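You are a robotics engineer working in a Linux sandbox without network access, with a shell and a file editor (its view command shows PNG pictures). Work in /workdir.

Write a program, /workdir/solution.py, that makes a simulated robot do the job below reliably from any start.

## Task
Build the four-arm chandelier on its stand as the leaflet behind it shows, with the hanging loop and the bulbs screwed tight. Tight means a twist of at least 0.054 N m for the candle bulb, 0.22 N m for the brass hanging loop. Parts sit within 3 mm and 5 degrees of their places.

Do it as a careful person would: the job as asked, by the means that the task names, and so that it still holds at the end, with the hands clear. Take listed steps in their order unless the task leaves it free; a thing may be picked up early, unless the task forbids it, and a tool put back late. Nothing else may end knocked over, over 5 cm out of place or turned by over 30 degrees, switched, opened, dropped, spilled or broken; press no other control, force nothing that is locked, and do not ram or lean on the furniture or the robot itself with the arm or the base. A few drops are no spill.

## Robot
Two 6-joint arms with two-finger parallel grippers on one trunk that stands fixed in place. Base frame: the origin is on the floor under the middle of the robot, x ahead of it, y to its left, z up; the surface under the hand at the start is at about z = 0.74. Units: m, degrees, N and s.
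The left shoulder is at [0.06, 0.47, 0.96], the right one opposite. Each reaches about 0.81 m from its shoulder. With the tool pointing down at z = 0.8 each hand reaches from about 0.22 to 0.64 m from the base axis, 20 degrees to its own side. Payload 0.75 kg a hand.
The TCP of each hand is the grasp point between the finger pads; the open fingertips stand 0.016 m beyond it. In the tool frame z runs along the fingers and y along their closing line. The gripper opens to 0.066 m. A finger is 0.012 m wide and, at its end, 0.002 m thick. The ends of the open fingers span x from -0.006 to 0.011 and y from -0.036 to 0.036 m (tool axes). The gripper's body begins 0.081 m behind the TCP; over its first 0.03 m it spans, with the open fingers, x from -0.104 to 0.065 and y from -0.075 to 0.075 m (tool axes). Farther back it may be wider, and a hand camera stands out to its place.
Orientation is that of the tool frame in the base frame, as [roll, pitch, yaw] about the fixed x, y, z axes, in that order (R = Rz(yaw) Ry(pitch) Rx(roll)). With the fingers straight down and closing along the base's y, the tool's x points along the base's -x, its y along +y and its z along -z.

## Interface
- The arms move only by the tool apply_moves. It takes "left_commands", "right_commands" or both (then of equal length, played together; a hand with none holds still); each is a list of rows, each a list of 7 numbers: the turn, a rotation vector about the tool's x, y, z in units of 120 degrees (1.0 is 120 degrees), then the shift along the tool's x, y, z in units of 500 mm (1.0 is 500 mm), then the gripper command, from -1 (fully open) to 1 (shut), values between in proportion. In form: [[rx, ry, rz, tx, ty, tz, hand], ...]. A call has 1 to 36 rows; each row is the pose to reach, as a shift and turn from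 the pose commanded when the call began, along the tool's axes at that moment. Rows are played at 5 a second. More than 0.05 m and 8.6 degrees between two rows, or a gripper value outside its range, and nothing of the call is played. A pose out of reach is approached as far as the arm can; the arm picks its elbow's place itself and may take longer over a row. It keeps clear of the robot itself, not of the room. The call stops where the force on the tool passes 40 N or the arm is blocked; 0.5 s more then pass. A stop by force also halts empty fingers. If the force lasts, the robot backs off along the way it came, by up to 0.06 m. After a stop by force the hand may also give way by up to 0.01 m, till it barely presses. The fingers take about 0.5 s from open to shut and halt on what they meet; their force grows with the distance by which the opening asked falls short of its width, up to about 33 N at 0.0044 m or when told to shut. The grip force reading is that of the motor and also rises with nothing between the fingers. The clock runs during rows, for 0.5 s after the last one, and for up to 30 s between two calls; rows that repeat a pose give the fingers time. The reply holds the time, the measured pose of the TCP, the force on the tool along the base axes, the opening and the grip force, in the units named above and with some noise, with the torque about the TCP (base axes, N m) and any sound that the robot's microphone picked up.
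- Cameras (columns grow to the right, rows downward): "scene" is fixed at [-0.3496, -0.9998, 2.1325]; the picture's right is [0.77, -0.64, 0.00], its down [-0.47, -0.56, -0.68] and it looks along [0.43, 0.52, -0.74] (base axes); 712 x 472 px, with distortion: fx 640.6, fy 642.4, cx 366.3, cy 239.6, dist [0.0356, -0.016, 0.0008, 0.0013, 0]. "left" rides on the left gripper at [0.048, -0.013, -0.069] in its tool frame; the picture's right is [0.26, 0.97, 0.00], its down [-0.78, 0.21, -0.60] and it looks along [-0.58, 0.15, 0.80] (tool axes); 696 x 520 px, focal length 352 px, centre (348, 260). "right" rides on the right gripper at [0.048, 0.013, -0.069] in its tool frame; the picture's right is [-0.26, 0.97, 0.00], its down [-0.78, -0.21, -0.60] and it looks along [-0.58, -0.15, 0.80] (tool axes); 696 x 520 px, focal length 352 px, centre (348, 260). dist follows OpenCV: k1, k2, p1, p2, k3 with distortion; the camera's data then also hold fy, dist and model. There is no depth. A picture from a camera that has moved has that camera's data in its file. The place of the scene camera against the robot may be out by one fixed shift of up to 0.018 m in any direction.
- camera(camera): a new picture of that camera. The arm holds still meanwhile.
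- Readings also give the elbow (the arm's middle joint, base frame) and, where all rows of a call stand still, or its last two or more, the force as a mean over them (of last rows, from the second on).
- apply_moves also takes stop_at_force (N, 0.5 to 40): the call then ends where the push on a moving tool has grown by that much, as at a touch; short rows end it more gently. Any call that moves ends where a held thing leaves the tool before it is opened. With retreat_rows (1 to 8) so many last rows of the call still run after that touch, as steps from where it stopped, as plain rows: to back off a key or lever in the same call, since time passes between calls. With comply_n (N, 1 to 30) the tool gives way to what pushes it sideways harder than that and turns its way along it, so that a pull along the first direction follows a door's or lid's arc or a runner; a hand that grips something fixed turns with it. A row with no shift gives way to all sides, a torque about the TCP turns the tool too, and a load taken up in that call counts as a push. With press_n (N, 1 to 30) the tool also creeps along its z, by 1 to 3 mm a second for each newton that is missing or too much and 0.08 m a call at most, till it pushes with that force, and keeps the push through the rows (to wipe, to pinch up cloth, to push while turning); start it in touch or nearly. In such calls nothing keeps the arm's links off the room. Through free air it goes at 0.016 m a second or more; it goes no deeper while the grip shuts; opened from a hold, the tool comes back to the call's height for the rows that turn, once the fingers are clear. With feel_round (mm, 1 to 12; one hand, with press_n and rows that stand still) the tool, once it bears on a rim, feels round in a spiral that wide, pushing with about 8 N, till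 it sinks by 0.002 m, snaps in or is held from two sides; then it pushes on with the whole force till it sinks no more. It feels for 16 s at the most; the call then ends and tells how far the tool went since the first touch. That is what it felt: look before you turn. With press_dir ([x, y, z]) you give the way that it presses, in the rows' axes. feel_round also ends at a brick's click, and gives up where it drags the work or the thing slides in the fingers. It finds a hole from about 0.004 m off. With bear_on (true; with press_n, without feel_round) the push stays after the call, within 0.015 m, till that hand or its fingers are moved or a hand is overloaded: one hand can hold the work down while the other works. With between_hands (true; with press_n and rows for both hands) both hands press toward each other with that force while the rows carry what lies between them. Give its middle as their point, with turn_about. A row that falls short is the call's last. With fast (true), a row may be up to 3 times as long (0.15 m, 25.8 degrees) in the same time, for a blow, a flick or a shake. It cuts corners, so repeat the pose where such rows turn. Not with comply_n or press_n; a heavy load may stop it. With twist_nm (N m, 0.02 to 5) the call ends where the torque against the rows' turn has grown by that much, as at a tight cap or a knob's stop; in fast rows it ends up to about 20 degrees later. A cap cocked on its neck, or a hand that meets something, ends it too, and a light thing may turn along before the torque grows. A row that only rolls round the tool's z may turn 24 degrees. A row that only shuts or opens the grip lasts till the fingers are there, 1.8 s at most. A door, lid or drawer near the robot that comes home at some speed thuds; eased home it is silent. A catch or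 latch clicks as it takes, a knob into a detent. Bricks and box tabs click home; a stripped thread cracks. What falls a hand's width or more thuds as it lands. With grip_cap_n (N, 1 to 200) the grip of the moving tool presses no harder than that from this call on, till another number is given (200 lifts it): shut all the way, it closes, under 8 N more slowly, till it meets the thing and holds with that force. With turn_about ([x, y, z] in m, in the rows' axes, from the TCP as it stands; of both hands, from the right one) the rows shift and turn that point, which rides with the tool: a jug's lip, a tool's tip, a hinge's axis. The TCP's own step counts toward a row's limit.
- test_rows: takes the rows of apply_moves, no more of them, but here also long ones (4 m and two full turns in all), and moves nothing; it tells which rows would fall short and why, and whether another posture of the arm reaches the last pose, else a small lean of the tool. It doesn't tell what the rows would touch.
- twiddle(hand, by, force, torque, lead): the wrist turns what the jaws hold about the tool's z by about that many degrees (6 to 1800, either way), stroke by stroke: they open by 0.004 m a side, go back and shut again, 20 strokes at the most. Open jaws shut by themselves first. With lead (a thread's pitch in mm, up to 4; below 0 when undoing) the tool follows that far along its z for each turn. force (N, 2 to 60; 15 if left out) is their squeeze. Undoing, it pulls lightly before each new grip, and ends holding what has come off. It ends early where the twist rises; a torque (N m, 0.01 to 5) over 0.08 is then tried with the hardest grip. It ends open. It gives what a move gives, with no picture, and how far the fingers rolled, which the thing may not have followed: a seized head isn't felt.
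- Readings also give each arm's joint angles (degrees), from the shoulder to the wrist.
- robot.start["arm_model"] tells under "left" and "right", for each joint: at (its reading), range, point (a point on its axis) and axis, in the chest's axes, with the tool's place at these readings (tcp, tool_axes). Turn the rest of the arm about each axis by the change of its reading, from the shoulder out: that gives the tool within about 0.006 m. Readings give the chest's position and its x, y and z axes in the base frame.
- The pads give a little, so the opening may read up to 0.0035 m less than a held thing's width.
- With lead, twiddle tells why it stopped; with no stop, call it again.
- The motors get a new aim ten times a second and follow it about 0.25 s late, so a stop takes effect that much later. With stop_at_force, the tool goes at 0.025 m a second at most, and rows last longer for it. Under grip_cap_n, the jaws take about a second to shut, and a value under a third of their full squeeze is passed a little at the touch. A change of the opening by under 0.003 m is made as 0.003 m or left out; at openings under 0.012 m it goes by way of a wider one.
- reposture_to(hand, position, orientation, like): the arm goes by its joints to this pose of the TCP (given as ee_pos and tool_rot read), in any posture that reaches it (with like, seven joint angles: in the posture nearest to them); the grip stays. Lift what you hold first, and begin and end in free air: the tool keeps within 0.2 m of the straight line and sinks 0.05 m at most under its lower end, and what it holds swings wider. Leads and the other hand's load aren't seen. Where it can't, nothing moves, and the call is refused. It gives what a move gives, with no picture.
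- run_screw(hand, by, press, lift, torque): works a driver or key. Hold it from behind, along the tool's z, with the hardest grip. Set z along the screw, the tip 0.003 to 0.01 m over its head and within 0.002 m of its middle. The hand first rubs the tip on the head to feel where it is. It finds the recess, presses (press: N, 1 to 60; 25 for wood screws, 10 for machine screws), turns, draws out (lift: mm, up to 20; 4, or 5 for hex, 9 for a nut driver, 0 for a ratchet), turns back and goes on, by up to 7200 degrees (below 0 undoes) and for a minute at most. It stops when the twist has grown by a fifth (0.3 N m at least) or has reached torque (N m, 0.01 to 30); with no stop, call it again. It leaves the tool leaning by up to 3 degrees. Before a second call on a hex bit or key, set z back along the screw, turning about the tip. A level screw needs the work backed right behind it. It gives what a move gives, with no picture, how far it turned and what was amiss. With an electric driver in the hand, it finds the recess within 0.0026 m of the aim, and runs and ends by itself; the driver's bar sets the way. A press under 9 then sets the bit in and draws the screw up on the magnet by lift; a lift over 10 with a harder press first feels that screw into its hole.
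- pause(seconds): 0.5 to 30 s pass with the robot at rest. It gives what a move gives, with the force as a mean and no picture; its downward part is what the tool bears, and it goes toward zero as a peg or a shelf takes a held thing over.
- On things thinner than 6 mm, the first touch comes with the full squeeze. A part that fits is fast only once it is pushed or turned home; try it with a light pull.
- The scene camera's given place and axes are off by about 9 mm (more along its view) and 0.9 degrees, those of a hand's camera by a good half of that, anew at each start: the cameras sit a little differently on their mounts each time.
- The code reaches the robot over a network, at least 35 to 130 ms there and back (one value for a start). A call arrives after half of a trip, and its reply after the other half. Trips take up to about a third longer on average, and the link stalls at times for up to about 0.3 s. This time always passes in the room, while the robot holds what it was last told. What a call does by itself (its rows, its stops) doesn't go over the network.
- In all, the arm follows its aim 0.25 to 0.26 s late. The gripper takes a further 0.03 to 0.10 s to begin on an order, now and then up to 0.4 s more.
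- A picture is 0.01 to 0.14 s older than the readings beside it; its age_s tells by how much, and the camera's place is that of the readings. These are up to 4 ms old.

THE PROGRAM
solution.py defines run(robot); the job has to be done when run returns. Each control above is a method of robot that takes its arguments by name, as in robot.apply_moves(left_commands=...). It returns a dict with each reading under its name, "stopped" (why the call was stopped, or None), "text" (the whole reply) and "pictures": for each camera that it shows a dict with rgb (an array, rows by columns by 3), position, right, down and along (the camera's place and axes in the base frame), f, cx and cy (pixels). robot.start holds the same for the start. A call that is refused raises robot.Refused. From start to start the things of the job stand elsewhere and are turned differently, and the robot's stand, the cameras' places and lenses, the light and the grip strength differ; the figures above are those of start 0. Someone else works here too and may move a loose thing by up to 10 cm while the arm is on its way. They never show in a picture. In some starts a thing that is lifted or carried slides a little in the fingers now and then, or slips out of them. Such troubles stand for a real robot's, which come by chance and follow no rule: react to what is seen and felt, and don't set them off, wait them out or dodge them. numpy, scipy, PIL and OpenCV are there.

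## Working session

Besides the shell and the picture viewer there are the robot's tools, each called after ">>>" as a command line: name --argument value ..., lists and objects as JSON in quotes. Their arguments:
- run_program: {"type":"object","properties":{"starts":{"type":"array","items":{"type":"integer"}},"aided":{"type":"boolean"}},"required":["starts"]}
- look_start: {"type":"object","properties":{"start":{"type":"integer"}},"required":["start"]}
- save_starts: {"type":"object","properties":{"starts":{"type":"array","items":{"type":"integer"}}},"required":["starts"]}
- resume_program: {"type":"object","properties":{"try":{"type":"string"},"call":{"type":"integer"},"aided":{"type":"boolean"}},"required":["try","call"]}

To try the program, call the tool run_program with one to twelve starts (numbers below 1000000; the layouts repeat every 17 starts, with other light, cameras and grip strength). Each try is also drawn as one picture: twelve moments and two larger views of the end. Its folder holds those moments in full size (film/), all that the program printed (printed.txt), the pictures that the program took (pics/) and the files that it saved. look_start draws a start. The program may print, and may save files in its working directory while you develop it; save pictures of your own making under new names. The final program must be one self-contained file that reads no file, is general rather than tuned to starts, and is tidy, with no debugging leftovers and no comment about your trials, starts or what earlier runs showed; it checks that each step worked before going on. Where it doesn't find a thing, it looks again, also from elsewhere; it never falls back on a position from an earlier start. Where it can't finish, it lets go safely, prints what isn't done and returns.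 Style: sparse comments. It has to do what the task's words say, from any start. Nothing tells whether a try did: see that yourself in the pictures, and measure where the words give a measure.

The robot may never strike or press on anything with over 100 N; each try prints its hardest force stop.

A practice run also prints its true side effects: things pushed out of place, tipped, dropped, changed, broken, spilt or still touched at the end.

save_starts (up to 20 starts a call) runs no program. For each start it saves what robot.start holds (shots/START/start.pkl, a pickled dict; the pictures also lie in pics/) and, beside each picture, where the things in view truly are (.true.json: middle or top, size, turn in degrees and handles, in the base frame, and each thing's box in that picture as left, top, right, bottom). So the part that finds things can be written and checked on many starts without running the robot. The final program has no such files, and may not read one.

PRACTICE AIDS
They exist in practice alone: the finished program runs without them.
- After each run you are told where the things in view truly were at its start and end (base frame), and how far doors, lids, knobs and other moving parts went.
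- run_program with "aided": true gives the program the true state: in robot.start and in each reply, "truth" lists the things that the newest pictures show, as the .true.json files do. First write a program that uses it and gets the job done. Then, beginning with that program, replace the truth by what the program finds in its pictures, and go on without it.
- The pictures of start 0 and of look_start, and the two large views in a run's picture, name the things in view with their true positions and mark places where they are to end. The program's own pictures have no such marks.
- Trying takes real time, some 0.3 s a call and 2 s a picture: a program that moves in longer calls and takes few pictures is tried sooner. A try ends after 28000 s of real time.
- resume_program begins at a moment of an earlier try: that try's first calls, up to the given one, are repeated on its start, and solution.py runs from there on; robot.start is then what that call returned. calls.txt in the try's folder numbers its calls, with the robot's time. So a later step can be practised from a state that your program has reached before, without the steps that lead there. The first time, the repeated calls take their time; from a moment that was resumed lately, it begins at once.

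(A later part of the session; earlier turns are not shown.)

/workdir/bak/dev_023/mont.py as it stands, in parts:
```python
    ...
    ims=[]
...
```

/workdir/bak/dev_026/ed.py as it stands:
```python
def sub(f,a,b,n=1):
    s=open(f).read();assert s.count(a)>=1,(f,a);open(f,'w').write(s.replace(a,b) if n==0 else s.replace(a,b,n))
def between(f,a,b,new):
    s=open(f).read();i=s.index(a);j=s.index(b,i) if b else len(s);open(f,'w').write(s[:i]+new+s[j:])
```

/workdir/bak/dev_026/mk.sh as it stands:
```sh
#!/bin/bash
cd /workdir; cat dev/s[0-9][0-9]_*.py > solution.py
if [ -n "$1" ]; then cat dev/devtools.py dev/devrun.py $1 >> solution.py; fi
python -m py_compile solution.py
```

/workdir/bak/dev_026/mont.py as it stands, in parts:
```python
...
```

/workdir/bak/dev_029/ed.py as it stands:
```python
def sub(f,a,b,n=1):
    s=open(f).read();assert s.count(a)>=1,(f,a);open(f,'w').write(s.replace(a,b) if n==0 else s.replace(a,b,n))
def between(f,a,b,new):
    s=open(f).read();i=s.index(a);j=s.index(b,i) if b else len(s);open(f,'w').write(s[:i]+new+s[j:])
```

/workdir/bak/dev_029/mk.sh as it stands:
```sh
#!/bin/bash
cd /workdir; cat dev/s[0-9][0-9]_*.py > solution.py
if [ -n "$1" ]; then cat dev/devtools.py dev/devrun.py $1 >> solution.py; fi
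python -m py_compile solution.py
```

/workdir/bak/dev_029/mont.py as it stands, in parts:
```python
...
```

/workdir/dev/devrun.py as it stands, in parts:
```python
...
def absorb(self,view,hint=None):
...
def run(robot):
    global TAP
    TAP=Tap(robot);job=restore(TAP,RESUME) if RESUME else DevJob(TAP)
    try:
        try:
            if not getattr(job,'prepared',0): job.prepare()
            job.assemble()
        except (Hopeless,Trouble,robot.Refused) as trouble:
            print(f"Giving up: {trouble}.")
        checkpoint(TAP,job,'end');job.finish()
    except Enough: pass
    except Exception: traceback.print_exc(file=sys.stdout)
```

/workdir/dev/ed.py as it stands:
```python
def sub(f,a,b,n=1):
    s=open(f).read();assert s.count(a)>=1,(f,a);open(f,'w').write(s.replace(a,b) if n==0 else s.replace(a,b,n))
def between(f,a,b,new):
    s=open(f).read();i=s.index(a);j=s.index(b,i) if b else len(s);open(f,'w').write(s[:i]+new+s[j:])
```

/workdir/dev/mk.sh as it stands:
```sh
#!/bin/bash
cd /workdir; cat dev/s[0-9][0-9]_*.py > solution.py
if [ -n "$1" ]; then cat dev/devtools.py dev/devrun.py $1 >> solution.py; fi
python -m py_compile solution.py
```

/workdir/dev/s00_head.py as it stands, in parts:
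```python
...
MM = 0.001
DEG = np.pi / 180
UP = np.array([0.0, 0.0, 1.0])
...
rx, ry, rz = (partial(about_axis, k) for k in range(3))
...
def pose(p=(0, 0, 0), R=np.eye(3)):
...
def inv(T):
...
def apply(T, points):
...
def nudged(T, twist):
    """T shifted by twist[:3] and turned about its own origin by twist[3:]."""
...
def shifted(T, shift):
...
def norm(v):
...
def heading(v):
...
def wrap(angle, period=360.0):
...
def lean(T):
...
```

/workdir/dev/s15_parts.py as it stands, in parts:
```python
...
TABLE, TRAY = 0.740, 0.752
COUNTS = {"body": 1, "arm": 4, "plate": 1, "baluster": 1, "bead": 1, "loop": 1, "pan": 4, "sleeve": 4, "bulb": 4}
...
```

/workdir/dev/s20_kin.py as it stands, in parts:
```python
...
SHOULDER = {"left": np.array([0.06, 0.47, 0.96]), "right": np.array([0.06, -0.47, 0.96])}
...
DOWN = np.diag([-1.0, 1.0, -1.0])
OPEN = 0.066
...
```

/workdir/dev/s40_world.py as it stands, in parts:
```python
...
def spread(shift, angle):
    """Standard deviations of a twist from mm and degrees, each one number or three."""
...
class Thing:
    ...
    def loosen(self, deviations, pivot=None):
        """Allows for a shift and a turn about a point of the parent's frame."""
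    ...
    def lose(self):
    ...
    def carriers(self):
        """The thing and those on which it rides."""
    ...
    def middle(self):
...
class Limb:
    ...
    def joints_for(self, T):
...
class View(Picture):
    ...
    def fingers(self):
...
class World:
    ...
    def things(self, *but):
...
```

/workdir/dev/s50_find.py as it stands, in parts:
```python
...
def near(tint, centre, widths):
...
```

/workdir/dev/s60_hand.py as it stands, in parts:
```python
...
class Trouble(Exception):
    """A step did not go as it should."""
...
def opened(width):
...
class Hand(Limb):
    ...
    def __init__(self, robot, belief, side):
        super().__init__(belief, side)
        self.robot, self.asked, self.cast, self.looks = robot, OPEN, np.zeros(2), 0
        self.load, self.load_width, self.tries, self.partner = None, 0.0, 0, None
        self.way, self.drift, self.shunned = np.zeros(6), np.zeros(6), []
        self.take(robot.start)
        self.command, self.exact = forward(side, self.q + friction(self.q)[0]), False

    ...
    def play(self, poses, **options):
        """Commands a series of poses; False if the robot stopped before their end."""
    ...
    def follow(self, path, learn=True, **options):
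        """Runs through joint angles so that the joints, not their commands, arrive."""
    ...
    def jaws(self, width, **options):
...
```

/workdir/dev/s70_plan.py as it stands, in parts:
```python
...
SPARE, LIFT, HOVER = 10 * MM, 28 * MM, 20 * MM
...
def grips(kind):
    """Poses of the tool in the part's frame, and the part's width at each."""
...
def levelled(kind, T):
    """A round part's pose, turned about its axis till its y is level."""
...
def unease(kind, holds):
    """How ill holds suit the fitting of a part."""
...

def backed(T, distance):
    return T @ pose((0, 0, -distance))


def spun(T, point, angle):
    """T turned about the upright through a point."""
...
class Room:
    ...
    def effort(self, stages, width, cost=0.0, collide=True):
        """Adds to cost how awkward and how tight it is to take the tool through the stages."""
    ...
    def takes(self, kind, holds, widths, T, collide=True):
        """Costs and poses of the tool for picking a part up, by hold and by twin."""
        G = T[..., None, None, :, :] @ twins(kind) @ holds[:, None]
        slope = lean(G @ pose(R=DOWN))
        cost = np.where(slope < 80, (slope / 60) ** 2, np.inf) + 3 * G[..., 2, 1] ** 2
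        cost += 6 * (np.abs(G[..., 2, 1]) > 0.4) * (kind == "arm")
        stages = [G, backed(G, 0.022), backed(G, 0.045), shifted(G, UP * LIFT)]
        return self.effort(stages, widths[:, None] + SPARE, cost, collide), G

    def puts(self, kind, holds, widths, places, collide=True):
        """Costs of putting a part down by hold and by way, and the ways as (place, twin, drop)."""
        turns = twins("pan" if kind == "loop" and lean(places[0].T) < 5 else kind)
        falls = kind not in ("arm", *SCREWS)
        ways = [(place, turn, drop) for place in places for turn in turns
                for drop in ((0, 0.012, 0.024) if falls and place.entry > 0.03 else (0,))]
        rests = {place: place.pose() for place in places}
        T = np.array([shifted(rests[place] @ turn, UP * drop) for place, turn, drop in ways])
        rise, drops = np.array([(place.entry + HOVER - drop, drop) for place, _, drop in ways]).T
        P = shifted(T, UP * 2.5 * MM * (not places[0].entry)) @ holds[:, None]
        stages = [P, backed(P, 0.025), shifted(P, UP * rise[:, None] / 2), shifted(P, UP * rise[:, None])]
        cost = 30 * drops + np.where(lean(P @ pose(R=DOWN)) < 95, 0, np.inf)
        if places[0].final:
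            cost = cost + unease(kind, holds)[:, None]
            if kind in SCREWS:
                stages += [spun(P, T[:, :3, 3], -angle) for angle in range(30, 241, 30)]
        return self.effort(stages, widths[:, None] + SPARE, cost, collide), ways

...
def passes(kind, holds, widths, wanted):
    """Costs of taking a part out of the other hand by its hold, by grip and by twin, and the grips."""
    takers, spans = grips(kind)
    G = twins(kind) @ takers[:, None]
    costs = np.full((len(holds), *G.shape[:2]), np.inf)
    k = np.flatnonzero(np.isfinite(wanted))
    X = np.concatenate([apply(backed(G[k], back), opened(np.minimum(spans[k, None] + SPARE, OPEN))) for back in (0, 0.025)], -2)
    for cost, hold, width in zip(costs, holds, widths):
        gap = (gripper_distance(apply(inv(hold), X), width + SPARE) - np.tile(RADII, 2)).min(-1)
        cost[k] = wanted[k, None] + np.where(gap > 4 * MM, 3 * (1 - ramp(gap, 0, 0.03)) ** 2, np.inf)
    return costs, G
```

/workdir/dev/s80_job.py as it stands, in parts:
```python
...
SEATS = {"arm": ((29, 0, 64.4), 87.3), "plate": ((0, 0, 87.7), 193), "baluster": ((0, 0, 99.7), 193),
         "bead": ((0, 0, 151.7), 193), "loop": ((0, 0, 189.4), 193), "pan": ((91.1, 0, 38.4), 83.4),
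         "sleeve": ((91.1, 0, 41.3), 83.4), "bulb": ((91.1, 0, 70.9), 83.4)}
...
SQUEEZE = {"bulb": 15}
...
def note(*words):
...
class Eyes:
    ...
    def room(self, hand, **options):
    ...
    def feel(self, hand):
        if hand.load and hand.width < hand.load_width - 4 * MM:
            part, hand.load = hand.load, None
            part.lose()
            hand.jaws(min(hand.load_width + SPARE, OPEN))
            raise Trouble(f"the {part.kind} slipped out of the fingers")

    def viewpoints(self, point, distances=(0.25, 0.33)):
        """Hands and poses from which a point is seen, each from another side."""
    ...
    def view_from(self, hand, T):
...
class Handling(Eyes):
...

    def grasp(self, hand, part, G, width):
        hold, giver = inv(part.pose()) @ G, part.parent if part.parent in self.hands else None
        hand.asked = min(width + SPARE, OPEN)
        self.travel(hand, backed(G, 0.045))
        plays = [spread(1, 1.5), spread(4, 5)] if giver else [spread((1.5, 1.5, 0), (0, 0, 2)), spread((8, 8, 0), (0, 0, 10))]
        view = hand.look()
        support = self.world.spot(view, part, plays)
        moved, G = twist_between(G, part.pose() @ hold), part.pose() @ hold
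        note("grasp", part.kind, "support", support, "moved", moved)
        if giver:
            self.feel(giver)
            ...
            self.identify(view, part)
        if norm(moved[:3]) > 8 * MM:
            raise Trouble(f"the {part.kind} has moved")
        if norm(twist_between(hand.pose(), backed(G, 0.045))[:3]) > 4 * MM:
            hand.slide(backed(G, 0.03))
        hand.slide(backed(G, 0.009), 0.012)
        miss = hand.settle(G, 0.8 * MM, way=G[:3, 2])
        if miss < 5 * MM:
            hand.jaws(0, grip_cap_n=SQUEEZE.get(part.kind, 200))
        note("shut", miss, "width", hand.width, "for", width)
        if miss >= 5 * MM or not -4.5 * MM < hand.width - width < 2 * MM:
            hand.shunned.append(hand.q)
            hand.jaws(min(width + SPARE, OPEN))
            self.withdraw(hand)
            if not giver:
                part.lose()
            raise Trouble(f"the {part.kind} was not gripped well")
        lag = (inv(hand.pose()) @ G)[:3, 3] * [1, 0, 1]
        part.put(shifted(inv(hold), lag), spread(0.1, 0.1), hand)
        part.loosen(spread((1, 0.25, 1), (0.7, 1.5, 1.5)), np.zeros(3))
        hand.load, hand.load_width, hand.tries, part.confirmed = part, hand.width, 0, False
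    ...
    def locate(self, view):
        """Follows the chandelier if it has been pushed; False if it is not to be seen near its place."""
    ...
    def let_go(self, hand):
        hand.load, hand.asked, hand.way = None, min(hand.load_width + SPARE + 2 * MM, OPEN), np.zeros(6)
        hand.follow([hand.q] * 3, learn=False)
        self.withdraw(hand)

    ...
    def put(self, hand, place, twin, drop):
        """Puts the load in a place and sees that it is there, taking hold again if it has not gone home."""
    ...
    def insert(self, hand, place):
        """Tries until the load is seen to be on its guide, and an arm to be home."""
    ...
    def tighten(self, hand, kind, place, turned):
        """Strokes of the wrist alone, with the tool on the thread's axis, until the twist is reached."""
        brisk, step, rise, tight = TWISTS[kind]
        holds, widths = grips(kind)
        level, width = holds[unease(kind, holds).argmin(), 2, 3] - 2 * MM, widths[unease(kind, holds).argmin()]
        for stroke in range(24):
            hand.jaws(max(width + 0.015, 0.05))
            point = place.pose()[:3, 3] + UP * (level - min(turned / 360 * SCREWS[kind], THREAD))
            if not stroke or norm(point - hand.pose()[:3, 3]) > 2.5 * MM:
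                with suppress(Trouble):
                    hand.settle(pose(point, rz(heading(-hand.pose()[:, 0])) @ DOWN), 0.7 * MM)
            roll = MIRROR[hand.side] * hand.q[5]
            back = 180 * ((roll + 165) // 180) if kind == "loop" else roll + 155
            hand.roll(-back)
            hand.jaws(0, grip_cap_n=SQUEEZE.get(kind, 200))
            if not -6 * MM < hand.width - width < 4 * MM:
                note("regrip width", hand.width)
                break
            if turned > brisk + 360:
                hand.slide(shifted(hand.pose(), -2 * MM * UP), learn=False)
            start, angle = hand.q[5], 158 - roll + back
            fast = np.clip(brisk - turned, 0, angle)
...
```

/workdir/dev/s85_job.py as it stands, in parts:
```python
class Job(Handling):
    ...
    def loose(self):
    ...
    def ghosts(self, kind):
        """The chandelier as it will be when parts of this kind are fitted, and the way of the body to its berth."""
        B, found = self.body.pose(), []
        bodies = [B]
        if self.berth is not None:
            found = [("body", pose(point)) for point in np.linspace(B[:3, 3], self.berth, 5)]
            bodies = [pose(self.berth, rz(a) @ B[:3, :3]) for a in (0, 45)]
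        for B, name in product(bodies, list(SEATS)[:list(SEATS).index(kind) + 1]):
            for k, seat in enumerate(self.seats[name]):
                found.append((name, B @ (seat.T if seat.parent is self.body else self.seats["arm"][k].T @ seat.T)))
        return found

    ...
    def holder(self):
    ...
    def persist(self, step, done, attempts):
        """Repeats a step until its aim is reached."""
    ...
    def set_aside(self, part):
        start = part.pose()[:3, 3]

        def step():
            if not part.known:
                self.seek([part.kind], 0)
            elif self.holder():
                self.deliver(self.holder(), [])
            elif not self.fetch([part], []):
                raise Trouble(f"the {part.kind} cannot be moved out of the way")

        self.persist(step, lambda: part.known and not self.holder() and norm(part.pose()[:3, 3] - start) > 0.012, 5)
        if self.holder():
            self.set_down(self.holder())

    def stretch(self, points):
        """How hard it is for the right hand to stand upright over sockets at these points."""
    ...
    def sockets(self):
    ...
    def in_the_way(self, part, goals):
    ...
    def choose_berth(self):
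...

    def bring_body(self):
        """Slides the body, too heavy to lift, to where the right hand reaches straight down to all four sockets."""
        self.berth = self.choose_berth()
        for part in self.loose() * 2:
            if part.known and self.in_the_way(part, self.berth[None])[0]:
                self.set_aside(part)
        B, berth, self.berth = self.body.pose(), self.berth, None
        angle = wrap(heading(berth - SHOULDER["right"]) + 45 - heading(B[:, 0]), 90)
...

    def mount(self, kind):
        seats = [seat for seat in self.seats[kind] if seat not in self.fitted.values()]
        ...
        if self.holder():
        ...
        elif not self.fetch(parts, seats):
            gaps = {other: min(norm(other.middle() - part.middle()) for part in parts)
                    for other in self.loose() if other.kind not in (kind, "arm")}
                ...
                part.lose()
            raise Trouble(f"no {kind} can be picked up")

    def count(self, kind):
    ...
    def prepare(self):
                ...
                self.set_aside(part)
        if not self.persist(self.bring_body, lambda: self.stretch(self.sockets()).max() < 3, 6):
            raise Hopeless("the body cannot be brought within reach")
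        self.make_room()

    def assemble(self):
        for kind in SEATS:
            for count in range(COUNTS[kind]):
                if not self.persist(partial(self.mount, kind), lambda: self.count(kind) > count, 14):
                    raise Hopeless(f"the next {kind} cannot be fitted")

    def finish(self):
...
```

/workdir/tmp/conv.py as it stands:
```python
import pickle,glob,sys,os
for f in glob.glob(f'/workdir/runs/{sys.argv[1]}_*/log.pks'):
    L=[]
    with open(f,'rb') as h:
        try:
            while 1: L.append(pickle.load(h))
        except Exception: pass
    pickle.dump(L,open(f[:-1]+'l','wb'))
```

```bash
cd /workdir/dev; cat > e30.py <<'E'
from ed import *
J,H,P='s85_job.py','s80_job.py','s70_plan.py'
sub(P,'''def backed(T, distance):''','''def gape(kind, width):
    """How wide the fingers stand open round a part; the body's stem comes between them before it is seen from near."""
    return np.minimum(width + SPARE * (4 if kind == "body" else 1), OPEN)


def backed(T, distance):''')
sub(P,'''        return self.effort(stages, widths[:, None] + SPARE, cost, collide), G''','''        return self.effort(stages, gape(kind, widths[:, None]), cost, collide), G''')
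sub(P,'''        return self.effort(stages, widths[:, None] + SPARE, cost, collide), ways''','''        return self.effort(stages, gape(kind, widths[:, None]), cost, collide), ways''')
sub(P,'opened(np.minimum(spans[k, None] + SPARE, OPEN))','opened(gape(kind, spans[k, None]))')
sub('s60_hand.py','self.load, self.load_width, self.tries, self.partner = None, 0.0, 0, None','self.load, self.load_width, self.gape, self.tries, self.partner = None, 0.0, OPEN, 0, None')
sub(H,'hand.jaws(min(hand.load_width + SPARE, OPEN))','hand.jaws(hand.gape)')
sub(H,'def grasp(self, hand, part, G, width):','def grasp(self, hand, part, G, width, squeeze=None):')
sub(H,'hand.asked = min(width + SPARE, OPEN)','hand.asked = hand.gape = gape(part.kind, width)')
sub(H,'hand.jaws(0, grip_cap_n=SQUEEZE.get(part.kind, 200))','hand.jaws(0, grip_cap_n=squeeze or SQUEEZE.get(part.kind, 200))')
sub(H,'hand.jaws(min(width + SPARE, OPEN))','hand.jaws(hand.gape)')
sub(H,'None, min(hand.load_width + SPARE + 2 * MM, OPEN), np.zeros(6)','None, min(hand.gape + 0.5 * MM, OPEN), np.zeros(6)')
sub(J,'''        B, found = self.body.pose(), []
        bodies = [B]
''','''        B, found = self.body.pose(), []
        bodies = [spun(B, B[:3, 3], self.turn_due())]
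''')
between(J,'    def bring_body(self):','    def mount(self, kind):','''    def facing(self, centre):
        """The turn of the body, when it stands here, after which no socket points away from the right shoulder."""
        return wrap(heading(centre - SHOULDER["right"]) + 45 - heading(self.body.pose()[:, 0]), 90)

    def turn_due(self):
        angle = self.facing(self.body.pose()[:3, 3])
        return angle * (abs(angle) > 12 and self.stretch(self.sockets()).max() > (1 if len(self.fitted) > 1 else 0.1))

    def berthed(self):
        centre = self.body.pose()[:3, 3]
        return self.stretch(spun(pose(self.sockets()), centre, self.facing(centre))[:, :3, 3]).max() < 0.3

    def haul(self, hand, part, moves):
        """The cost of gripping the chandelier by a part and making the moves with it, and the grip."""
        built, (holds, widths) = [self.body, *self.fitted], grips(part.kind)
        cost, G = self.room(hand, snug=built).takes(part.kind, holds, widths, part.pose())
        cost += ((62 - hand.joints_for(G)[..., 2]).clip(0) / 10) ** 2 + unease(part.kind, holds)[:, None]
        stages = [move @ G for move in moves] + [backed(moves[-1] @ G, 0.03)]
        cost = self.room(hand, without=built).effort(stages, gape(part.kind, widths[:, None]), cost)
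        hold, twin = np.unravel_index(cost.argmin(), cost.shape)
        return cost.min(), G[hold, twin], widths[hold]

    def bring_body(self):
        """Slides the body, too heavy to lift, to where the right hand reaches straight down to all four sockets."""
        self.berth = self.choose_berth()
        for part in self.loose() * 2:
            if part.known and self.in_the_way(part, self.berth[None])[0]:
                self.set_aside(part)
        B, berth, self.berth = self.body.pose(), self.berth, None
        angle = self.facing(berth)
        motion, best = np.r_[berth - B[:3, 3], UP * angle * DEG], (np.inf,)

        def moves(share, count):
            return np.array([nudged(B, motion * share * (k + 1) / count) @ inv(B) for k in range(count)])

        for hand, share in product(self.hands, (1, 0.5)):
            cost, G, width = self.haul(hand, self.body, moves(share, 4))
            best = min(best, (cost + 8 * (1 - share), hand, G, width, share), key=lambda entry: entry[0])
        if np.isinf(best[0]):
            raise Trouble("the body cannot be reached")
        _, hand, G, width, share = best
        note("drag", best[0], hand.side, lean(G @ pose(R=DOWN)), "turn", angle, "yaw to be", heading(B[:, 0]) + angle)
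        self.grasp(hand, self.body, G, width)
        B = pose(self.body.pose()[:3, 3])
        path = moves(share, int(norm(motion[:3]) / 0.006 + abs(angle) / 4) + 1) @ hand.pose()
        if hand.follow(hand.joints_for(path), learn=False):
            lag = (path[-1] - hand.pose())[:3, 3] * [1, 1, 0]
            note("lag", lag)
            hand.play([shifted(hand.command, lag * min(0.8, 0.015 / norm(lag).clip(MM)) * k / 3) for k in (1, 2, 3, 3)])
        self.body.put(pose(self.body.pose()[:3, 3] * [1, 1, 0] + UP * TRAY), spread(3, 3))
        self.let_go(hand)
        self.body.lose()

    def swing(self, angle):
        """Turns the chandelier by the end of an arm, since its round stem slips in the fingers."""
        B, best = self.body.pose(), (np.inf,)
        studs = np.vstack([apply(part.pose(), part.shape.studs) for part in self.fitted])
        tops = {arm: part for part in self.fitted for arm in part.carriers() if arm.kind == "arm"}.values()
        for turn in (angle, angle - 90 * np.sign(angle)):
            moves = spun(np.eye(4), B[:3, 3], np.linspace(0, turn, 9))
            if self.room(self.right, without=[self.body, *self.fitted]).gap(apply(moves, studs), 0.0).min() > 6 * MM:
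                for hand, part in product(self.hands, [part for part in tops if part.kind != "bulb"]):
                    cost, G, width = self.haul(hand, part, moves[2::2])
                    best = min(best, (cost + abs(turn) / 30, hand, part, G, width, turn), key=lambda entry: entry[0])
        if np.isinf(best[0]):
            raise Trouble("the chandelier cannot be turned")
        _, hand, part, G, width, turn = best
        note("swing", best[0], hand.side, part.kind, "turn", turn, "from", heading(B[:, 0]), "at", B[:3, 3])
        rest, parent = part.value, part.parent
        try:
            self.grasp(hand, part, G, width, squeeze=10)
            start, B = hand.pose(), self.body.pose()
            path = spun(shifted(start, -1.5 * MM * UP), B[:3, 3], np.linspace(0, turn, int(abs(turn) / 2.5) + 2))
            hand.follow(hand.joints_for(path[1:]), learn=False)
            move = hand.pose() @ inv(start)
            self.body.put(pose((*(move @ B)[:2, 3], B[2, 3]), rz(heading(move[:, 0])) @ B[:3, :3]), spread((2, 2, 0.1), 0.1))
            self.body.loosen(spread(0, (0, 0, 5)), hand.pose()[:3, 3])
        finally:
            part.put(rest, spread(0.6, 0.5), parent)
        self.let_go(hand)
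        for option in islice(self.viewpoints(self.body.middle()), 2):
            view = self.view_from(*option)
            self.world.absorb(view)
            note("swung", self.body.pose()[:3, 3], heading(self.body.pose()[:, 0]))
            if not self.locate(view):
                self.body.lose()
                break

    def make_room(self):
        """Moves away the parts that could not be picked up from under or beside the growing chandelier."""
        for part in sorted(self.loose(), key=lambda part: norm(part.middle() - self.body.middle())):
            if part.known and part.kind != "arm" and norm((part.middle() - self.body.middle())[:2]) < 0.25:
                ghosts = self.ghosts(part.kind)
                T = levelled(part.kind, part.pose())
                others = [other for other in self.loose() if list(SEATS).index(other.kind) < list(SEATS).index(part.kind)]
                costs = [self.room(hand, without=others, snug=[part], ghosts=ghosts).takes(part.kind, *grips(part.kind), T)[0]
                         for hand in self.hands]
                column = np.vstack([apply(T, part.shape.studs) + UP * h for h in (0.02, 0.05)])
                gap = self.room(self.right, without=self.world.things(), snug=[], ghosts=ghosts).gap(column, 0.0)
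                note("room", part.kind, np.min(costs), gap)
                if np.min(costs) > 2 or gap < 0.008:
                    self.set_aside(part)

    def uncover(self, part):
        """Clears the way to a part that cannot be picked up."""
        B = self.body.pose()
        offset = (part.middle() - B[:3, 3])[:2]
        angle = wrap(heading(offset) + 45 - heading(B[:, 0]), 90)
        gaps = {other: norm(other.middle() - part.middle()) for other in self.loose() if other.kind not in (part.kind, "arm")}
        if self.fitted and norm(offset) < 0.2 and abs(angle) > 10:
            self.swing(angle)
        elif min(gaps.values(), default=1) < 0.1:
            self.set_aside(min(gaps, key=gaps.get))

''')
between(J,'''            gaps = {other: min(norm(other.middle() - part.middle()) for part in parts)''','''            raise Trouble(f"no {kind} can be picked up")''','''            with suppress(Trouble):
                self.uncover(parts[self.rng.integers(len(parts))])
            for part in parts:
                part.lose()
''')
between(J,'''        if not self.persist(self.bring_body''','''        self.make_room()

    def assemble''','''        self.persist(self.bring_body, self.berthed, 4)
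''')
sub(J,'''            for count in range(COUNTS[kind]):
''','''            for count in range(COUNTS[kind]):
                if self.fitted:
                    self.persist(lambda: self.swing(self.turn_due()), lambda: not self.turn_due(), 2)
''')
sub(J,'''        self.persist(step, lambda: part.known and not self.holder() and norm(part.pose()[:3, 3] - start) > 0.012, 5)''',
'''        self.persist(step, lambda: part.known and part.parent is self.tray and norm(part.pose()[:3, 3] - start) > 0.012, 5)''')
E
python e30.py; grep -n "def assemble" -A12 s85_job.py; grep -n "def heading" -A3 s00_head.py; grep -n "def pose" -A8 s00_head.py; cat fake.py | head -80; cat ../tmp/all.sh
```

```text
396:    def assemble(self):
397-        for kind in SEATS:
398-            for count in range(COUNTS[kind]):
399-                if self.fitted:
400-                    self.persist(lambda: self.swing(self.turn_due()), lambda: not self.turn_due(), 2)
401-                if not self.persist(partial(self.mount, kind), lambda: self.count(kind) > count, 14):
402-                    raise Hopeless(f"the next {kind} cannot be fitted")
403-
404-    def finish(self):
405-        for hand in sorted(self.hands, key=lambda hand: hand.load is None):
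406-            for step in (partial(self.deliver, seats=[]), self.set_down, self.park):
407-                try:
408-                    if hand.load or step == self.park:
76:def heading(v):
77-    return np.arctan2(v[..., 1], v[..., 0]) / DEG
78-
79-
41:def pose(p=(0, 0, 0), R=np.eye(3)):
42-    T = np.zeros(np.broadcast_shapes(np.shape(p)[:-1], R.shape[:-2]) + (4, 4))
43-    T[..., :3, :3], T[..., :3, 3], T[..., 3, 3] = R, p, 1
44-    return T
45-
46-
47-def inv(T):
48-    return np.linalg.inv(T)
49-
"""kinematic fake: planner test"""
exec(open('/workdir/dev/lib.py').read())
import traceback
def fm(w):
    if isinstance(w,np.ndarray): return str((w/U6).round(1) if w.shape==(6,) else w.round(3))
    return f'{w:.3f}' if isinstance(w,float) else str(w)
def friction(q): return np.zeros(6),np.zeros(6)
def _look(h): J.looks+=1
Hand.look=_look
class Fake:
    class Refused(Exception): pass
    def __init__(s):
        s.T={'left':upright('left',np.array([.34,.08,1.0])),'right':upright('right',np.array([.32,-.27,1.1]))};s.w={'left':OPEN,'right':OPEN};s.t=0;s.n=0;s.start=s.reply();s.grip={'left':0,'right':0};s.turned=0;s.mingap=1
    def reply(s,stopped=None,tw=0):
        r={'stopped':stopped,'text':'','t':s.t}
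        for k,T in s.T.items():
            r[k+'_ee_pos']=T[:3,3];r[k+'_tool_rot']=Rotation.from_matrix(T[:3,:3]).as_euler('xyz',degrees=True);r[k+'_width']=s.w[k];r[k+'_wrist_torque']=-T[:3,2]*tw
        return r
    def reposture_to(s,hand,position,orientation,like): s.t+=.8;return s.reply()
    def apply_moves(s,**kw):
        side='left' if 'left_commands' in kw else 'right';rows=np.array(kw[side+'_commands']);T0=s.T[side];s.t+=len(rows)*.2+.6;s.n+=1
        for r in rows:
            s.T[side]=T0@pose(r[3:6]*.5,turn(r[:3]*120*DEG));q=inverse(side,s.T[side])
            if norm(forward(side,q)[:3,3]-s.T[side][:3,3])>1e-4 or (q<JOINTS[0]-6).any() or (q>JOINTS[1]+5).any(): print('   !! range',side,q.round(1))
        s.w[side]=max((1-rows[-1,6])/2*OPEN,s.grip[side]-.0015)
        if 'twist_nm' in kw:
            s.turned+=len(rows)*(20 if len(rows)<18 else 10)
            if s.turned>900: s.turned=0;s.tw=True
        tw=.5*getattr(s,'tw',0)
        if rows[-1,6]<.9: s.tw=False
        return s.reply(tw=tw)
class FakeJob(Job):
    def __init__(s,robot,L):
        super().__init__(robot);s.L=L;s.robot=robot;s.looks=0
        for h in s.hands: h.command=robot.T[h.side]
        s.world.spot=lambda *a,**k:1.
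    def survey(s,jitter=0):
        if s.tray.known: return
        s.tray.put(s.L['tray'],spread(1,1));s.world.leaflet=s.L['leaflet']
        for k,T in s.L['parts']:
            if k=='pan' and lean(T)>150 and not os.environ.get('FLIP'): T=pose((*T[:2,3],TRAY))
            if k=='arm' and os.environ.get('TIP') and abs((inv(s.L['tray'])@T)[1,3]-.36)+min(abs((inv(s.L['tray'])@T)[0,3]-x*MM) for x in COLUMNS)>.012:
                R=rz(heading(T[:,0]))@rests('arm')[int(os.environ['TIP'])];T=pose(T[:3,3]+[0,-.1,0],R);X=apply(T,SHAPES[k].hull);T[2,3]+=(s.world.ground(X)-X[:,2]).max();print('tipped',T[:3,3],T[:3,0],T[:3,2])
            t=next(p for p in s.world.parts if p.kind==k and not p.known);Finder.stand(s,t,T)
        for t in s.world.parts:
            if not t.known: t.put(pose((.33,.02,TRAY)),spread(1,1))
        s.robot.t+=45
    def seek(s,kinds,n):
        for p in s.world.parts:
            if not p.known:
                p.known=True;s.robot.t+=9
                if p is s.body: p.value=p.value@pose(R=rz(heading(p.value[:3,3]-SHOULDER['right'])+45+s.rng.normal()*12))
    def locate(s,view): return True
    def identify(s,*a): pass
    def grasp(s,hand,part,G,width):
        s.robot.grip[hand.side]=width;super().grasp(hand,part,G,width)
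    def put(s,hand,place,twin,drop):
        if not place.final: note('   SPOT',hand.load.kind,place.pose()[:3,3]);s.relays+=1
        P=place.pose()@twin@inv(hand.load.value);note('   put slope',round(float(lean(P@pose(R=DOWN)))),hand.load.kind,hand.side,'drop',drop,'q',hand.joints_for(P).round().tolist())
        return super().put(hand,place,twin,drop)
    def travel(s,hand,T):
        if not hand.partner.load and T is not s.home[hand]: s.park(hand.partner)
        room=s.room(hand,partner=True);p=room.route(hand.joints_for(T))
        if p is None: note('   NO ROUTE');return super().travel(hand,T)
        g=room.gap(*hand.balls(np.vstack([hand.q,p]),max(hand.width,hand.asked),hand.load))
        if g.min()<.003: note('   tight route',g[0],g.min(),g[-1])
        if len(p)>30: note('   long route',len(p))
        if not hand.exact: hand.anchor()
        hand.follow(p)
    relays=0
    def fetch(s,parts,seats,hands=None):
        ok=super().fetch(parts,seats,hands)
        if not ok and os.environ.get('WHY'):
            for part in parts:
                holds,widths=grips(part.kind);print('WHY',part.kind,part.middle().round(3),'axis',part.pose()[:3,2].round(2),'x',part.pose()[:3,0].round(2))
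                for hand in s.hands:
                    room=s.room(hand,snug=[part]);T=levelled(part.kind,part.pose())
                    a=room.takes(part.kind,holds,widths,T,False)[0].min(1);b=room.takes(part.kind,holds,widths,T)[0].min(1)
                    c=s.room(hand,without=s.world.parts,snug=[]).takes(part.kind,holds,widths,T)[0].min(1)
                    print(' ',hand.side,'ik',{k:round(float(v),1) for k,v in enumerate(a) if np.isfinite(v)},'\n   bare',{k:round(float(v),1) for k,v in enumerate(c) if np.isfinite(v)},'\n   all',{k:round(float(v),1) for k,v in enumerate(b) if np.isfinite(v)})
export OMP_NUM_THREADS=1 OPENBLAS_NUM_THREADS=1
python dev/fake.py 0 1 2 3 4 5 > tmp/o1.txt 2>&1 &
python dev/fake.py 6 7 9 13 14 15 > tmp/o2.txt 2>&1; wait
cat tmp/o1.txt tmp/o2.txt | grep -E "SUMMARY|Trying|!!|tight route|Error|File|berth|Not done|NO ROUTE|WHY|blocker" | cut -c1-150 | uniq | head -${1:-70}
```

```bash
cd /workdir; export OMP_NUM_THREADS=1 OPENBLAS_NUM_THREADS=1; python - <<'E'
import sys; sys.path.insert(0,'dev')
from ed import *
f='dev/fake.py'
sub(f,"def grasp(s,hand,part,G,width):\n        s.robot.grip[hand.side]=width;super().grasp(hand,part,G,width)","def grasp(s,hand,part,G,width,squeeze=None):\n        s.robot.grip[hand.side]=width;super().grasp(hand,part,G,width,squeeze)")
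sub(f,"+45+s.rng.normal()*12))","+float(os.environ.get('YAW',45))+s.rng.normal()*12))")
sub(f,"s.world.spot=lambda *a,**k:1.","s.world.spot=lambda *a,**k:1.;s.world.absorb=lambda *a:None")
sub('tmp/all.sh','berth|','swing|')
E
sed -n 80,120p dev/fake.py | cut -c1-200; time YAW=0 bash tmp/all.sh
```

```text
                    print(' ',hand.side,'ik',{k:round(float(v),1) for k,v in enumerate(a) if np.isfinite(v)},'\n   bare',{k:round(float(v),1) for k,v in enumerate(c) if np.isfinite(v)},'\n   all',{k:r
                    if hand is s.right or part.kind=='arm':
                        a=room.takes(part.kind,holds,widths,T,False)[0];c=s.room(hand,without=s.world.parts,snug=[]).takes(part.kind,holds,widths,T)[0]
                        for o in s.world.parts:
                            d=s.room(hand,without=[x for x in s.world.parts if x is not o],snug=[part]).takes(part.kind,holds,widths,T)[0]
                            if np.isfinite(d).sum()<np.isfinite(c).sum(): print('   blocker',o.kind,o.middle().round(3),np.isfinite(c).sum(),'->',np.isfinite(d).sum())
                    if seats and hand is s.right: print('   direct',{k:round(float(v),1) for k,v in enumerate(s.direct(hand,part,holds,widths,seats)[0]) if np.isfinite(v)})
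            raise RuntimeError
        return ok
def note(*w):
    if w[0] in QUIET: return
    print(f'[{R.t:4.0f} {time.process_time()-t0:5.1f}]',*map(fm,w))
QUIET=('     settle','sunk','room','watch','shut','grasp','probe','down','rests','stroke','  step')
for n in sys.argv[1:]:
    print('=== layout',n);t0=time.process_time()
    R=Fake();J=FakeJob(R,pickle.load(open(f'/workdir/tmp/lay{n}.pkl','rb')))
    if os.environ.get('ARMS'): SEATS_=dict(SEATS);J.assemble=lambda:[J.persist(partial(J.mount,'arm'),lambda:J.count('arm')>c,10) for c in range(4)]
    try: J.prepare();J.assemble()
    except Exception: traceback.print_exc(file=sys.stdout)
    J.finish();print('SUMMARY',n,'fitted',len(J.fitted),'sim',round(R.t),'calls',R.n,'looks',J.looks,'relays',J.relays,'cpu',round(time.process_time()-t0))
[ 185   3.2] swing 2.262 right arm turn 43.491 from 48.927 at [ 0.353 -0.151  0.752]
SUMMARY 0 fitted 20 sim 993 calls 430 looks 160 relays 4 cpu 9
[ 194   3.9] swing 2.262 right arm turn 43.491 from 47.047 at [ 0.364 -0.16   0.752]
SUMMARY 1 fitted 20 sim 987 calls 431 looks 163 relays 4 cpu 10
[ 184   2.5] swing 1.450 right arm turn 43.491 from 34.529 at [ 0.434 -0.227  0.752]
SUMMARY 2 fitted 20 sim 1055 calls 466 looks 175 relays 7 cpu 11
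[ 204   4.9] swing 2.262 right arm turn 43.491 from 48.523 at [ 0.355 -0.153  0.752]
SUMMARY 3 fitted 20 sim 1012 calls 451 looks 171 relays 6 cpu 12
[ 191   2.8] swing 2.211 right arm turn 43.491 from 44.745 at [ 0.375 -0.174  0.752]
SUMMARY 4 fitted 20 sim 994 calls 430 looks 160 relays 4 cpu 9
[ 209   5.3] swing 1.450 right arm turn 43.491 from 48.179 at [ 0.358 -0.154  0.752]
SUMMARY 5 fitted 20 sim 1020 calls 444 looks 168 relays 6 cpu 11
[ 165   2.4] swing 1.450 right arm turn 43.491 from 49.146 at [ 0.353 -0.149  0.752]
SUMMARY 6 fitted 20 sim 966 calls 419 looks 157 relays 4 cpu 8
[ 230   5.6] swing 2.262 right arm turn 43.491 from 48.401 at [ 0.356 -0.154  0.752]
SUMMARY 7 fitted 20 sim 1084 calls 470 looks 180 relays 6 cpu 17
[ 252   4.4] swing 1.450 right arm turn 43.491 from 36.299 at [ 0.427 -0.215  0.752]
SUMMARY 9 fitted 20 sim 1072 calls 466 looks 175 relays 7 cpu 11
[ 170   2.1] swing 2.136 right arm turn 43.491 from 46.937 at [ 0.363 -0.163  0.752]
SUMMARY 13 fitted 20 sim 971 calls 418 looks 156 relays 3 cpu 8
[ 143   1.7] swing 1.450 right arm turn 43.491 from 48.188 at [ 0.357 -0.155  0.752]
SUMMARY 14 fitted 20 sim 943 calls 410 looks 153 relays 3 cpu 8
[ 193   3.7] swing 2.262 right arm turn 43.491 from 46.954 at [ 0.365 -0.16   0.752]
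SUMMARY 15 fitted 20 sim 990 calls 431 looks 163 relays 4 cpu 9
real	1m11.913s
user	2m1.512s
sys	0m1.416s
```

```bash
cd /workdir; sed -i "s/job=restore(TAP,RESUME) if RESUME else/job=restore(TAP,RESUME) if RESUME and robot.start['t']>5 else/" dev/devrun.py; cat > tmp/e.py <<'E'
CAP=280
RESUME='/workdir/runs/029_start118/cp_577.pkl'
STOP_AFTER=lambda job,kind: (kind=='arm' and job.count('arm')>=2) or (kind=='sleeve' and job.count('sleeve')>=1)
E
dev/mk.sh tmp/e.py; sed -n '576,579p' runs/029_start118/calls.txt | cut -c1-100
```

```text
576 1005.3 s apply_moves
577 1005.4 s camera
578 1009.9 s apply_moves
579 1010.0 s camera
```

>>> resume_program --try "029_start118" --call 577 --aided true

```text
start 118: the program ran to its end; ended at 1244 s after 123 calls; force stops 1, the hardest at 40 N; side effects: none; picture: runs/030_start118/film.png
truly, at the start (base frame, m): brass chandelier body middle [0.342, -0.101, 0.848], turned 129.0 degrees; curved brass arm middle [0.307, 0.224, 0.793], turned 90.0 degrees; brass drip pan middle [0.324, -0.25, 0.759], turned -91.0 degrees; ivory candle sleeve middle [0.323, -0.33, 0.772], turned -91.0 degrees; curved brass arm middle [0.407, 0.246, 0.793], turned -91.0 degrees; brass drip pan middle [0.399, -0.251, 0.759], turned -91.0 degrees; ivory candle sleeve middle [0.446, -0.455, 0.772], turned 153.0 degrees; curved brass arm middle [0.482, 0.244, 0.793], turned -91.0 degrees; brass drip pan middle [0.474, -0.252, 0.759], turned -91.0 degrees; ivory candle sleeve middle [0.465, -0.307, 0.772], turned -175.0 degrees; curved brass arm middle [0.555, 0.243, 0.793], turned -91.0 degrees; brass drip pan middle [0.582, -0.034, 0.759], turned 154.0 degrees; ivory candle sleeve middle [0.597, -0.334, 0.772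], turned -10.0 degrees; brass clamping plate middle [0.292, 0.125, 0.758], turned -7.0 degrees; teal baluster middle [0.361, 0.07, 0.778], turned 1.0 degrees; amber bead middle [0.499, 0.08, 0.767], turned -83.0 degrees
truly, at the end (base frame, m): brass chandelier body middle [0.37, -0.135, 0.848], turned 149.0 degrees; curved brass arm middle [0.353, -0.059, 0.855], turned 102.0 degrees; brass drip pan middle [0.254, -0.162, 0.86], turned 133.0 degrees; ivory candle sleeve middle [0.527, -0.315, 0.772], turned -95.0 degrees; curved brass arm middle [0.445, -0.117, 0.855], turned 13.0 degrees; brass drip pan middle [0.344, -0.016, 0.86], turned 91.0 degrees; ivory candle sleeve middle [0.446, -0.455, 0.772], turned 153.0 degrees; curved brass arm middle [0.295, -0.153, 0.855], turned -167.0 degrees; brass drip pan middle [0.486, -0.108, 0.86], turned -65.0 degrees; ivory candle sleeve middle [0.344, -0.017, 0.877], turned 23.0 degrees; curved brass arm middle [0.387, -0.21, 0.855], turned -78.0 degrees; brass drip pan middle [0.396, -0.251, 0.86], turned 69.0 degrees; ivory candle sleeve middle [0.597, -0.334, 0.772], turned -10.0 degrees; brass clamping plate middle [0.37, -0.135, 0.846], turned 76.0 degrees; teal baluster middle [0.37, -0.134, 0.878], turned 21.0 degrees; amber bead middle [0.369, -0.134, 0.919], turned -164.0 degrees
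```

```bash
cd /workdir; python tmp/conv.py 030; python tmp/ev.py 030 118; K='body' W=130 X='look|settle|CHECK|watch' python tmp/tr.py 030 118 577 720 | cut -c1-190 | head -70
```

```text
== 118
577:pan 3 | 589#STOP | 596!no pan can be picked up | 617!no pan can be picked up | 658:sleeve 0
583 found pan [ 0.32 -0.28 0.752] lean 0.000 yaw 1 score 0.890    <<[350, -135, 848] y130 t0
583 swing 1.430 right pan turn 42.907 from -3.510 at [ 0.334 -0.135 0.752] 
585 grasp pan support 0.825 moved [-0.2 0. 0. -0. 0. -0. ] 
588 shut 0.000 width 0.053 for 0.054 
589 STOP apply_moves {} stopped in row 7 (right hand): the held thing left the tool; the commanded pose is now the measured one | t: 1 
594 swung [ 0.333 -0.135 0.752] 10.691 
594 locate 0.157 
596 swung [ 0.334 -0.135 0.752] -3.567 
596 locate 0.769 
596 PRINT Trying again: no pan can be picked up. 
602 found pan [ 0.32 -0.28 0.752] lean 0.000 yaw 1 score 0.870 
602 swing 1.438 right pan turn 43.139 from -3.615 at [ 0.334 -0.135 0.752] 
604 grasp pan support 0.828 moved [-1.1 -0.9 -0. -0. -0. -0.1] 
610 shut 0.001 width 0.052 for 0.054 
615 swung [ 0.358 -0.13 0.752] 23.524    <<[376, -131, 848] y156 t0
615 locate 0.490 
617 swung [ 0.359 -0.13 0.752] 23.449 
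617 locate 0.593 
617 PRINT Trying again: no pan can be picked up. 
623 found pan [ 0.32 -0.28 0.752] lean 0.000 yaw -15 score 0.880 
623 plan pan right cost 0.220 take 0.220 grip 4 fit 
625 grasp pan support 0.741 moved [ 0. -0.3 0.1 0.4 0.1 0. ] 
630 shut 0.000 width 0.053 for 0.054 
632 deliver pan right 0.000 fit 
634 locate 0.665 
636 locate 0.632 
638 probe pan 0 miss 0.000 depth 0.011 off [-0.002 -0.001] w 0.000 
639 sunk pan 0.791 depth 0.010 droop 0.299 off [-0.001 -0.001] w 0.000 
640 down pan height -0.000 drop 0 
643 rests pan 0.865 [-0.7 -0.5 0.7 0.6 -1. -0. ] 
643 locate 0.655 
643 swing 0.625 right pan turn -18.769 from 22.344 at [ 0.36 -0.13 0.752] 
645 grasp pan support 0.750 moved [ 2.9 1. -0.1 0. 0. -0.1] 
651 shut 0.002 width 0.053 for 0.054 
656 swung [ 0.353 -0.133 0.752] 14.156    <<[370, -135, 848] y149 t0
656 locate 0.778 
658 swung [ 0.353 -0.134 0.752] 14.210 
658 locate 0.801 
658 plan sleeve right cost 0.007 take 0.007 grip 24 fit 
660 grasp sleeve support 0.780 moved [-0. 0.1 -0. 0. -0. 0. ] 
663 shut 0.000 width 0.025 for 0.027 
665 deliver sleeve right 0.001 fit 
667 locate 0.630 
669 locate 0.598 
677 probe sleeve 0 miss 0.001 depth 0.003 off [-0.003 -0.003] w 0.000 
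678 sunk sleeve 0.900 depth 0.002 droop -0.408 off [-0.002 -0.001] w 0.000 
681 locate 0.614 
683 probe sleeve 1 miss 0.001 depth 0.003 off [-0.002 -0.003] w 0.000 
684 sunk sleeve 0.881 depth 0.002 droop 0.327 off [-0.002 -0. ] w 0.000 
687 locate 0.525 
695 probe sleeve 2 miss 0.000 depth 0.011 off [0.001 0.002] w 0.000 
696 sunk sleeve 0.859 depth 0.010 droop -0.086 off [0.001 0.002] w 0.000 
697 down sleeve height -0.000 drop 0 
700 rests sleeve 0.937 [-0.1 -0.1 1.7 -0.1 -0.5 0. ] 
700 locate 0.685 
700 cpu 38.319 mem ['212044'] 
```

```bash
cd /workdir; python dev/mont.py runs/030_start118/v_658.jpg runs/030_start118/v_669.jpg runs/030_start118/v_678.jpg runs/030_start118/v_700.jpg -c 2 -s 1; K='zzz' X='CHECK|watch' W=150 python tmp/tr.py 030 118 665 697 | cut -c1-160 | head -40
```

```text
665  look 665 right tra0.83 arm0.94 sle0.65 sle0.84 
665 deliver sleeve right 0.001 fit 
667  look 667 right tra0.87 arm0.63 pla0.79 bal0.93 bea0.81 loo0.79 pan0.52 pan0.71 sle0.80 bul0.92 
667 locate 0.630 
669  look 669 right tra0.86 arm0.60 pla0.80 bal0.90 bea0.79 loo0.79 pan0.48 pan0.69 sle0.81 bul0.88 
669 locate 0.598 
670  settle [-0.669 -0.626 -0.463] q [ 0.06 -0.09 0.25 -0.06 -0.04 -0.04] 
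671  settle [ 1.367 2.194 -0.465] q [-0.04 -0.04 0.16 0.07 -0.77 0.06] 
672  settle [ 0.508 0.487 -0.897] q [-0.04 0.11 -0.02 0.05 -0.16 0.35] 
673  settle [-1.273 -1.291 -0.721] q [-0.09 0.2 -0.22 0.31 0.61 0.38] 
674  settle [ 0.376 0.943 -1.095] q [-0.13 0.29 -0.29 0.32 0.01 0.34] 
675  settle [ 0.771 0.755 -1.398] q [-0.18 0.3 -0.26 0.32 -0.03 0.3 ] 
676  settle [-0.394 -0.969 -0.932] q [-0.16 0.4 -0.53 0.31 0.72 0.31] 
677 probe sleeve 0 miss 0.001 depth 0.003 off [-0.003 -0.003] w 0.000 
678  look 678 right tra0.87 bod0.72 arm0.55 pla0.85 bal0.90 bea0.74 loo0.83 pan0.52 sle0.90 bul0.92 
678 sunk sleeve 0.900 depth 0.002 droop -0.408 off [-0.002 -0.001] w 0.000 
681  look 681 right tra0.86 arm0.61 pla0.85 bal0.94 bea0.83 loo0.83 pan0.52 pan0.71 sle0.79 bul0.93 
681 locate 0.614 
682  settle [-0.192 -0.178 -0.943] q [-0.01 0.21 -0.2 0.04 0.23 0.21] 
683 probe sleeve 1 miss 0.001 depth 0.003 off [-0.002 -0.003] w 0.000 
684  look 684 right tra0.87 bod0.72 arm0.71 pla0.91 bal0.91 bea0.81 loo0.84 pan0.59 pan0.59 sle0.88 bul0.86 
684 sunk sleeve 0.881 depth 0.002 droop 0.327 off [-0.002 -0. ] w 0.000 
687  look 687 right tra0.90 bod0.69 arm0.51 pla0.85 bal0.93 bea0.79 loo0.81 pan0.55 pan0.68 sle0.82 bul0.91 
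687 locate 0.525 
688  settle [-0.63 0.642 1.289] q [ 0. -0.01 -0.21 0.21 0.21 -0.27] 
689  settle [-0.633 0.742 1.188] q [ 0.01 0.01 -0.23 0.21 0.21 -0.26] 
690  settle [ 0.522 -0.691 0.582] q [ 0.09 0.05 -0.25 -0.41 0.34 -0.05] 
691  settle [0.02 0.425 1.08 ] q [ 0.12 0.11 -0.42 -0.23 0.36 -0.04] 
692  settle [-0.084 0.522 0.88 ] q [ 0.14 0.12 -0.4 -0.23 0.33 -0.03] 
693  settle [0.261 0.265 0.579] q [ 0.13 0.16 -0.43 -0.32 0.35 -0.02] 
694  settle [0.357 0.268 0.378] q [ 0.12 0.18 -0.42 -0.32 0.33 -0.03] 
695 probe sleeve 2 miss 0.000 depth 0.011 off [0.001 0.002] w 0.000 
696  look 696 right tra0.89 bod0.86 arm0.50 pla0.83 bal0.85 bea0.79 loo0.89 pan0.56 pan0.57 sle0.86 
696 sunk sleeve 0.859 depth 0.010 droop -0.086 off [0.001 0.002] w 0.000 
697 down sleeve height -0.000 drop 0 
```

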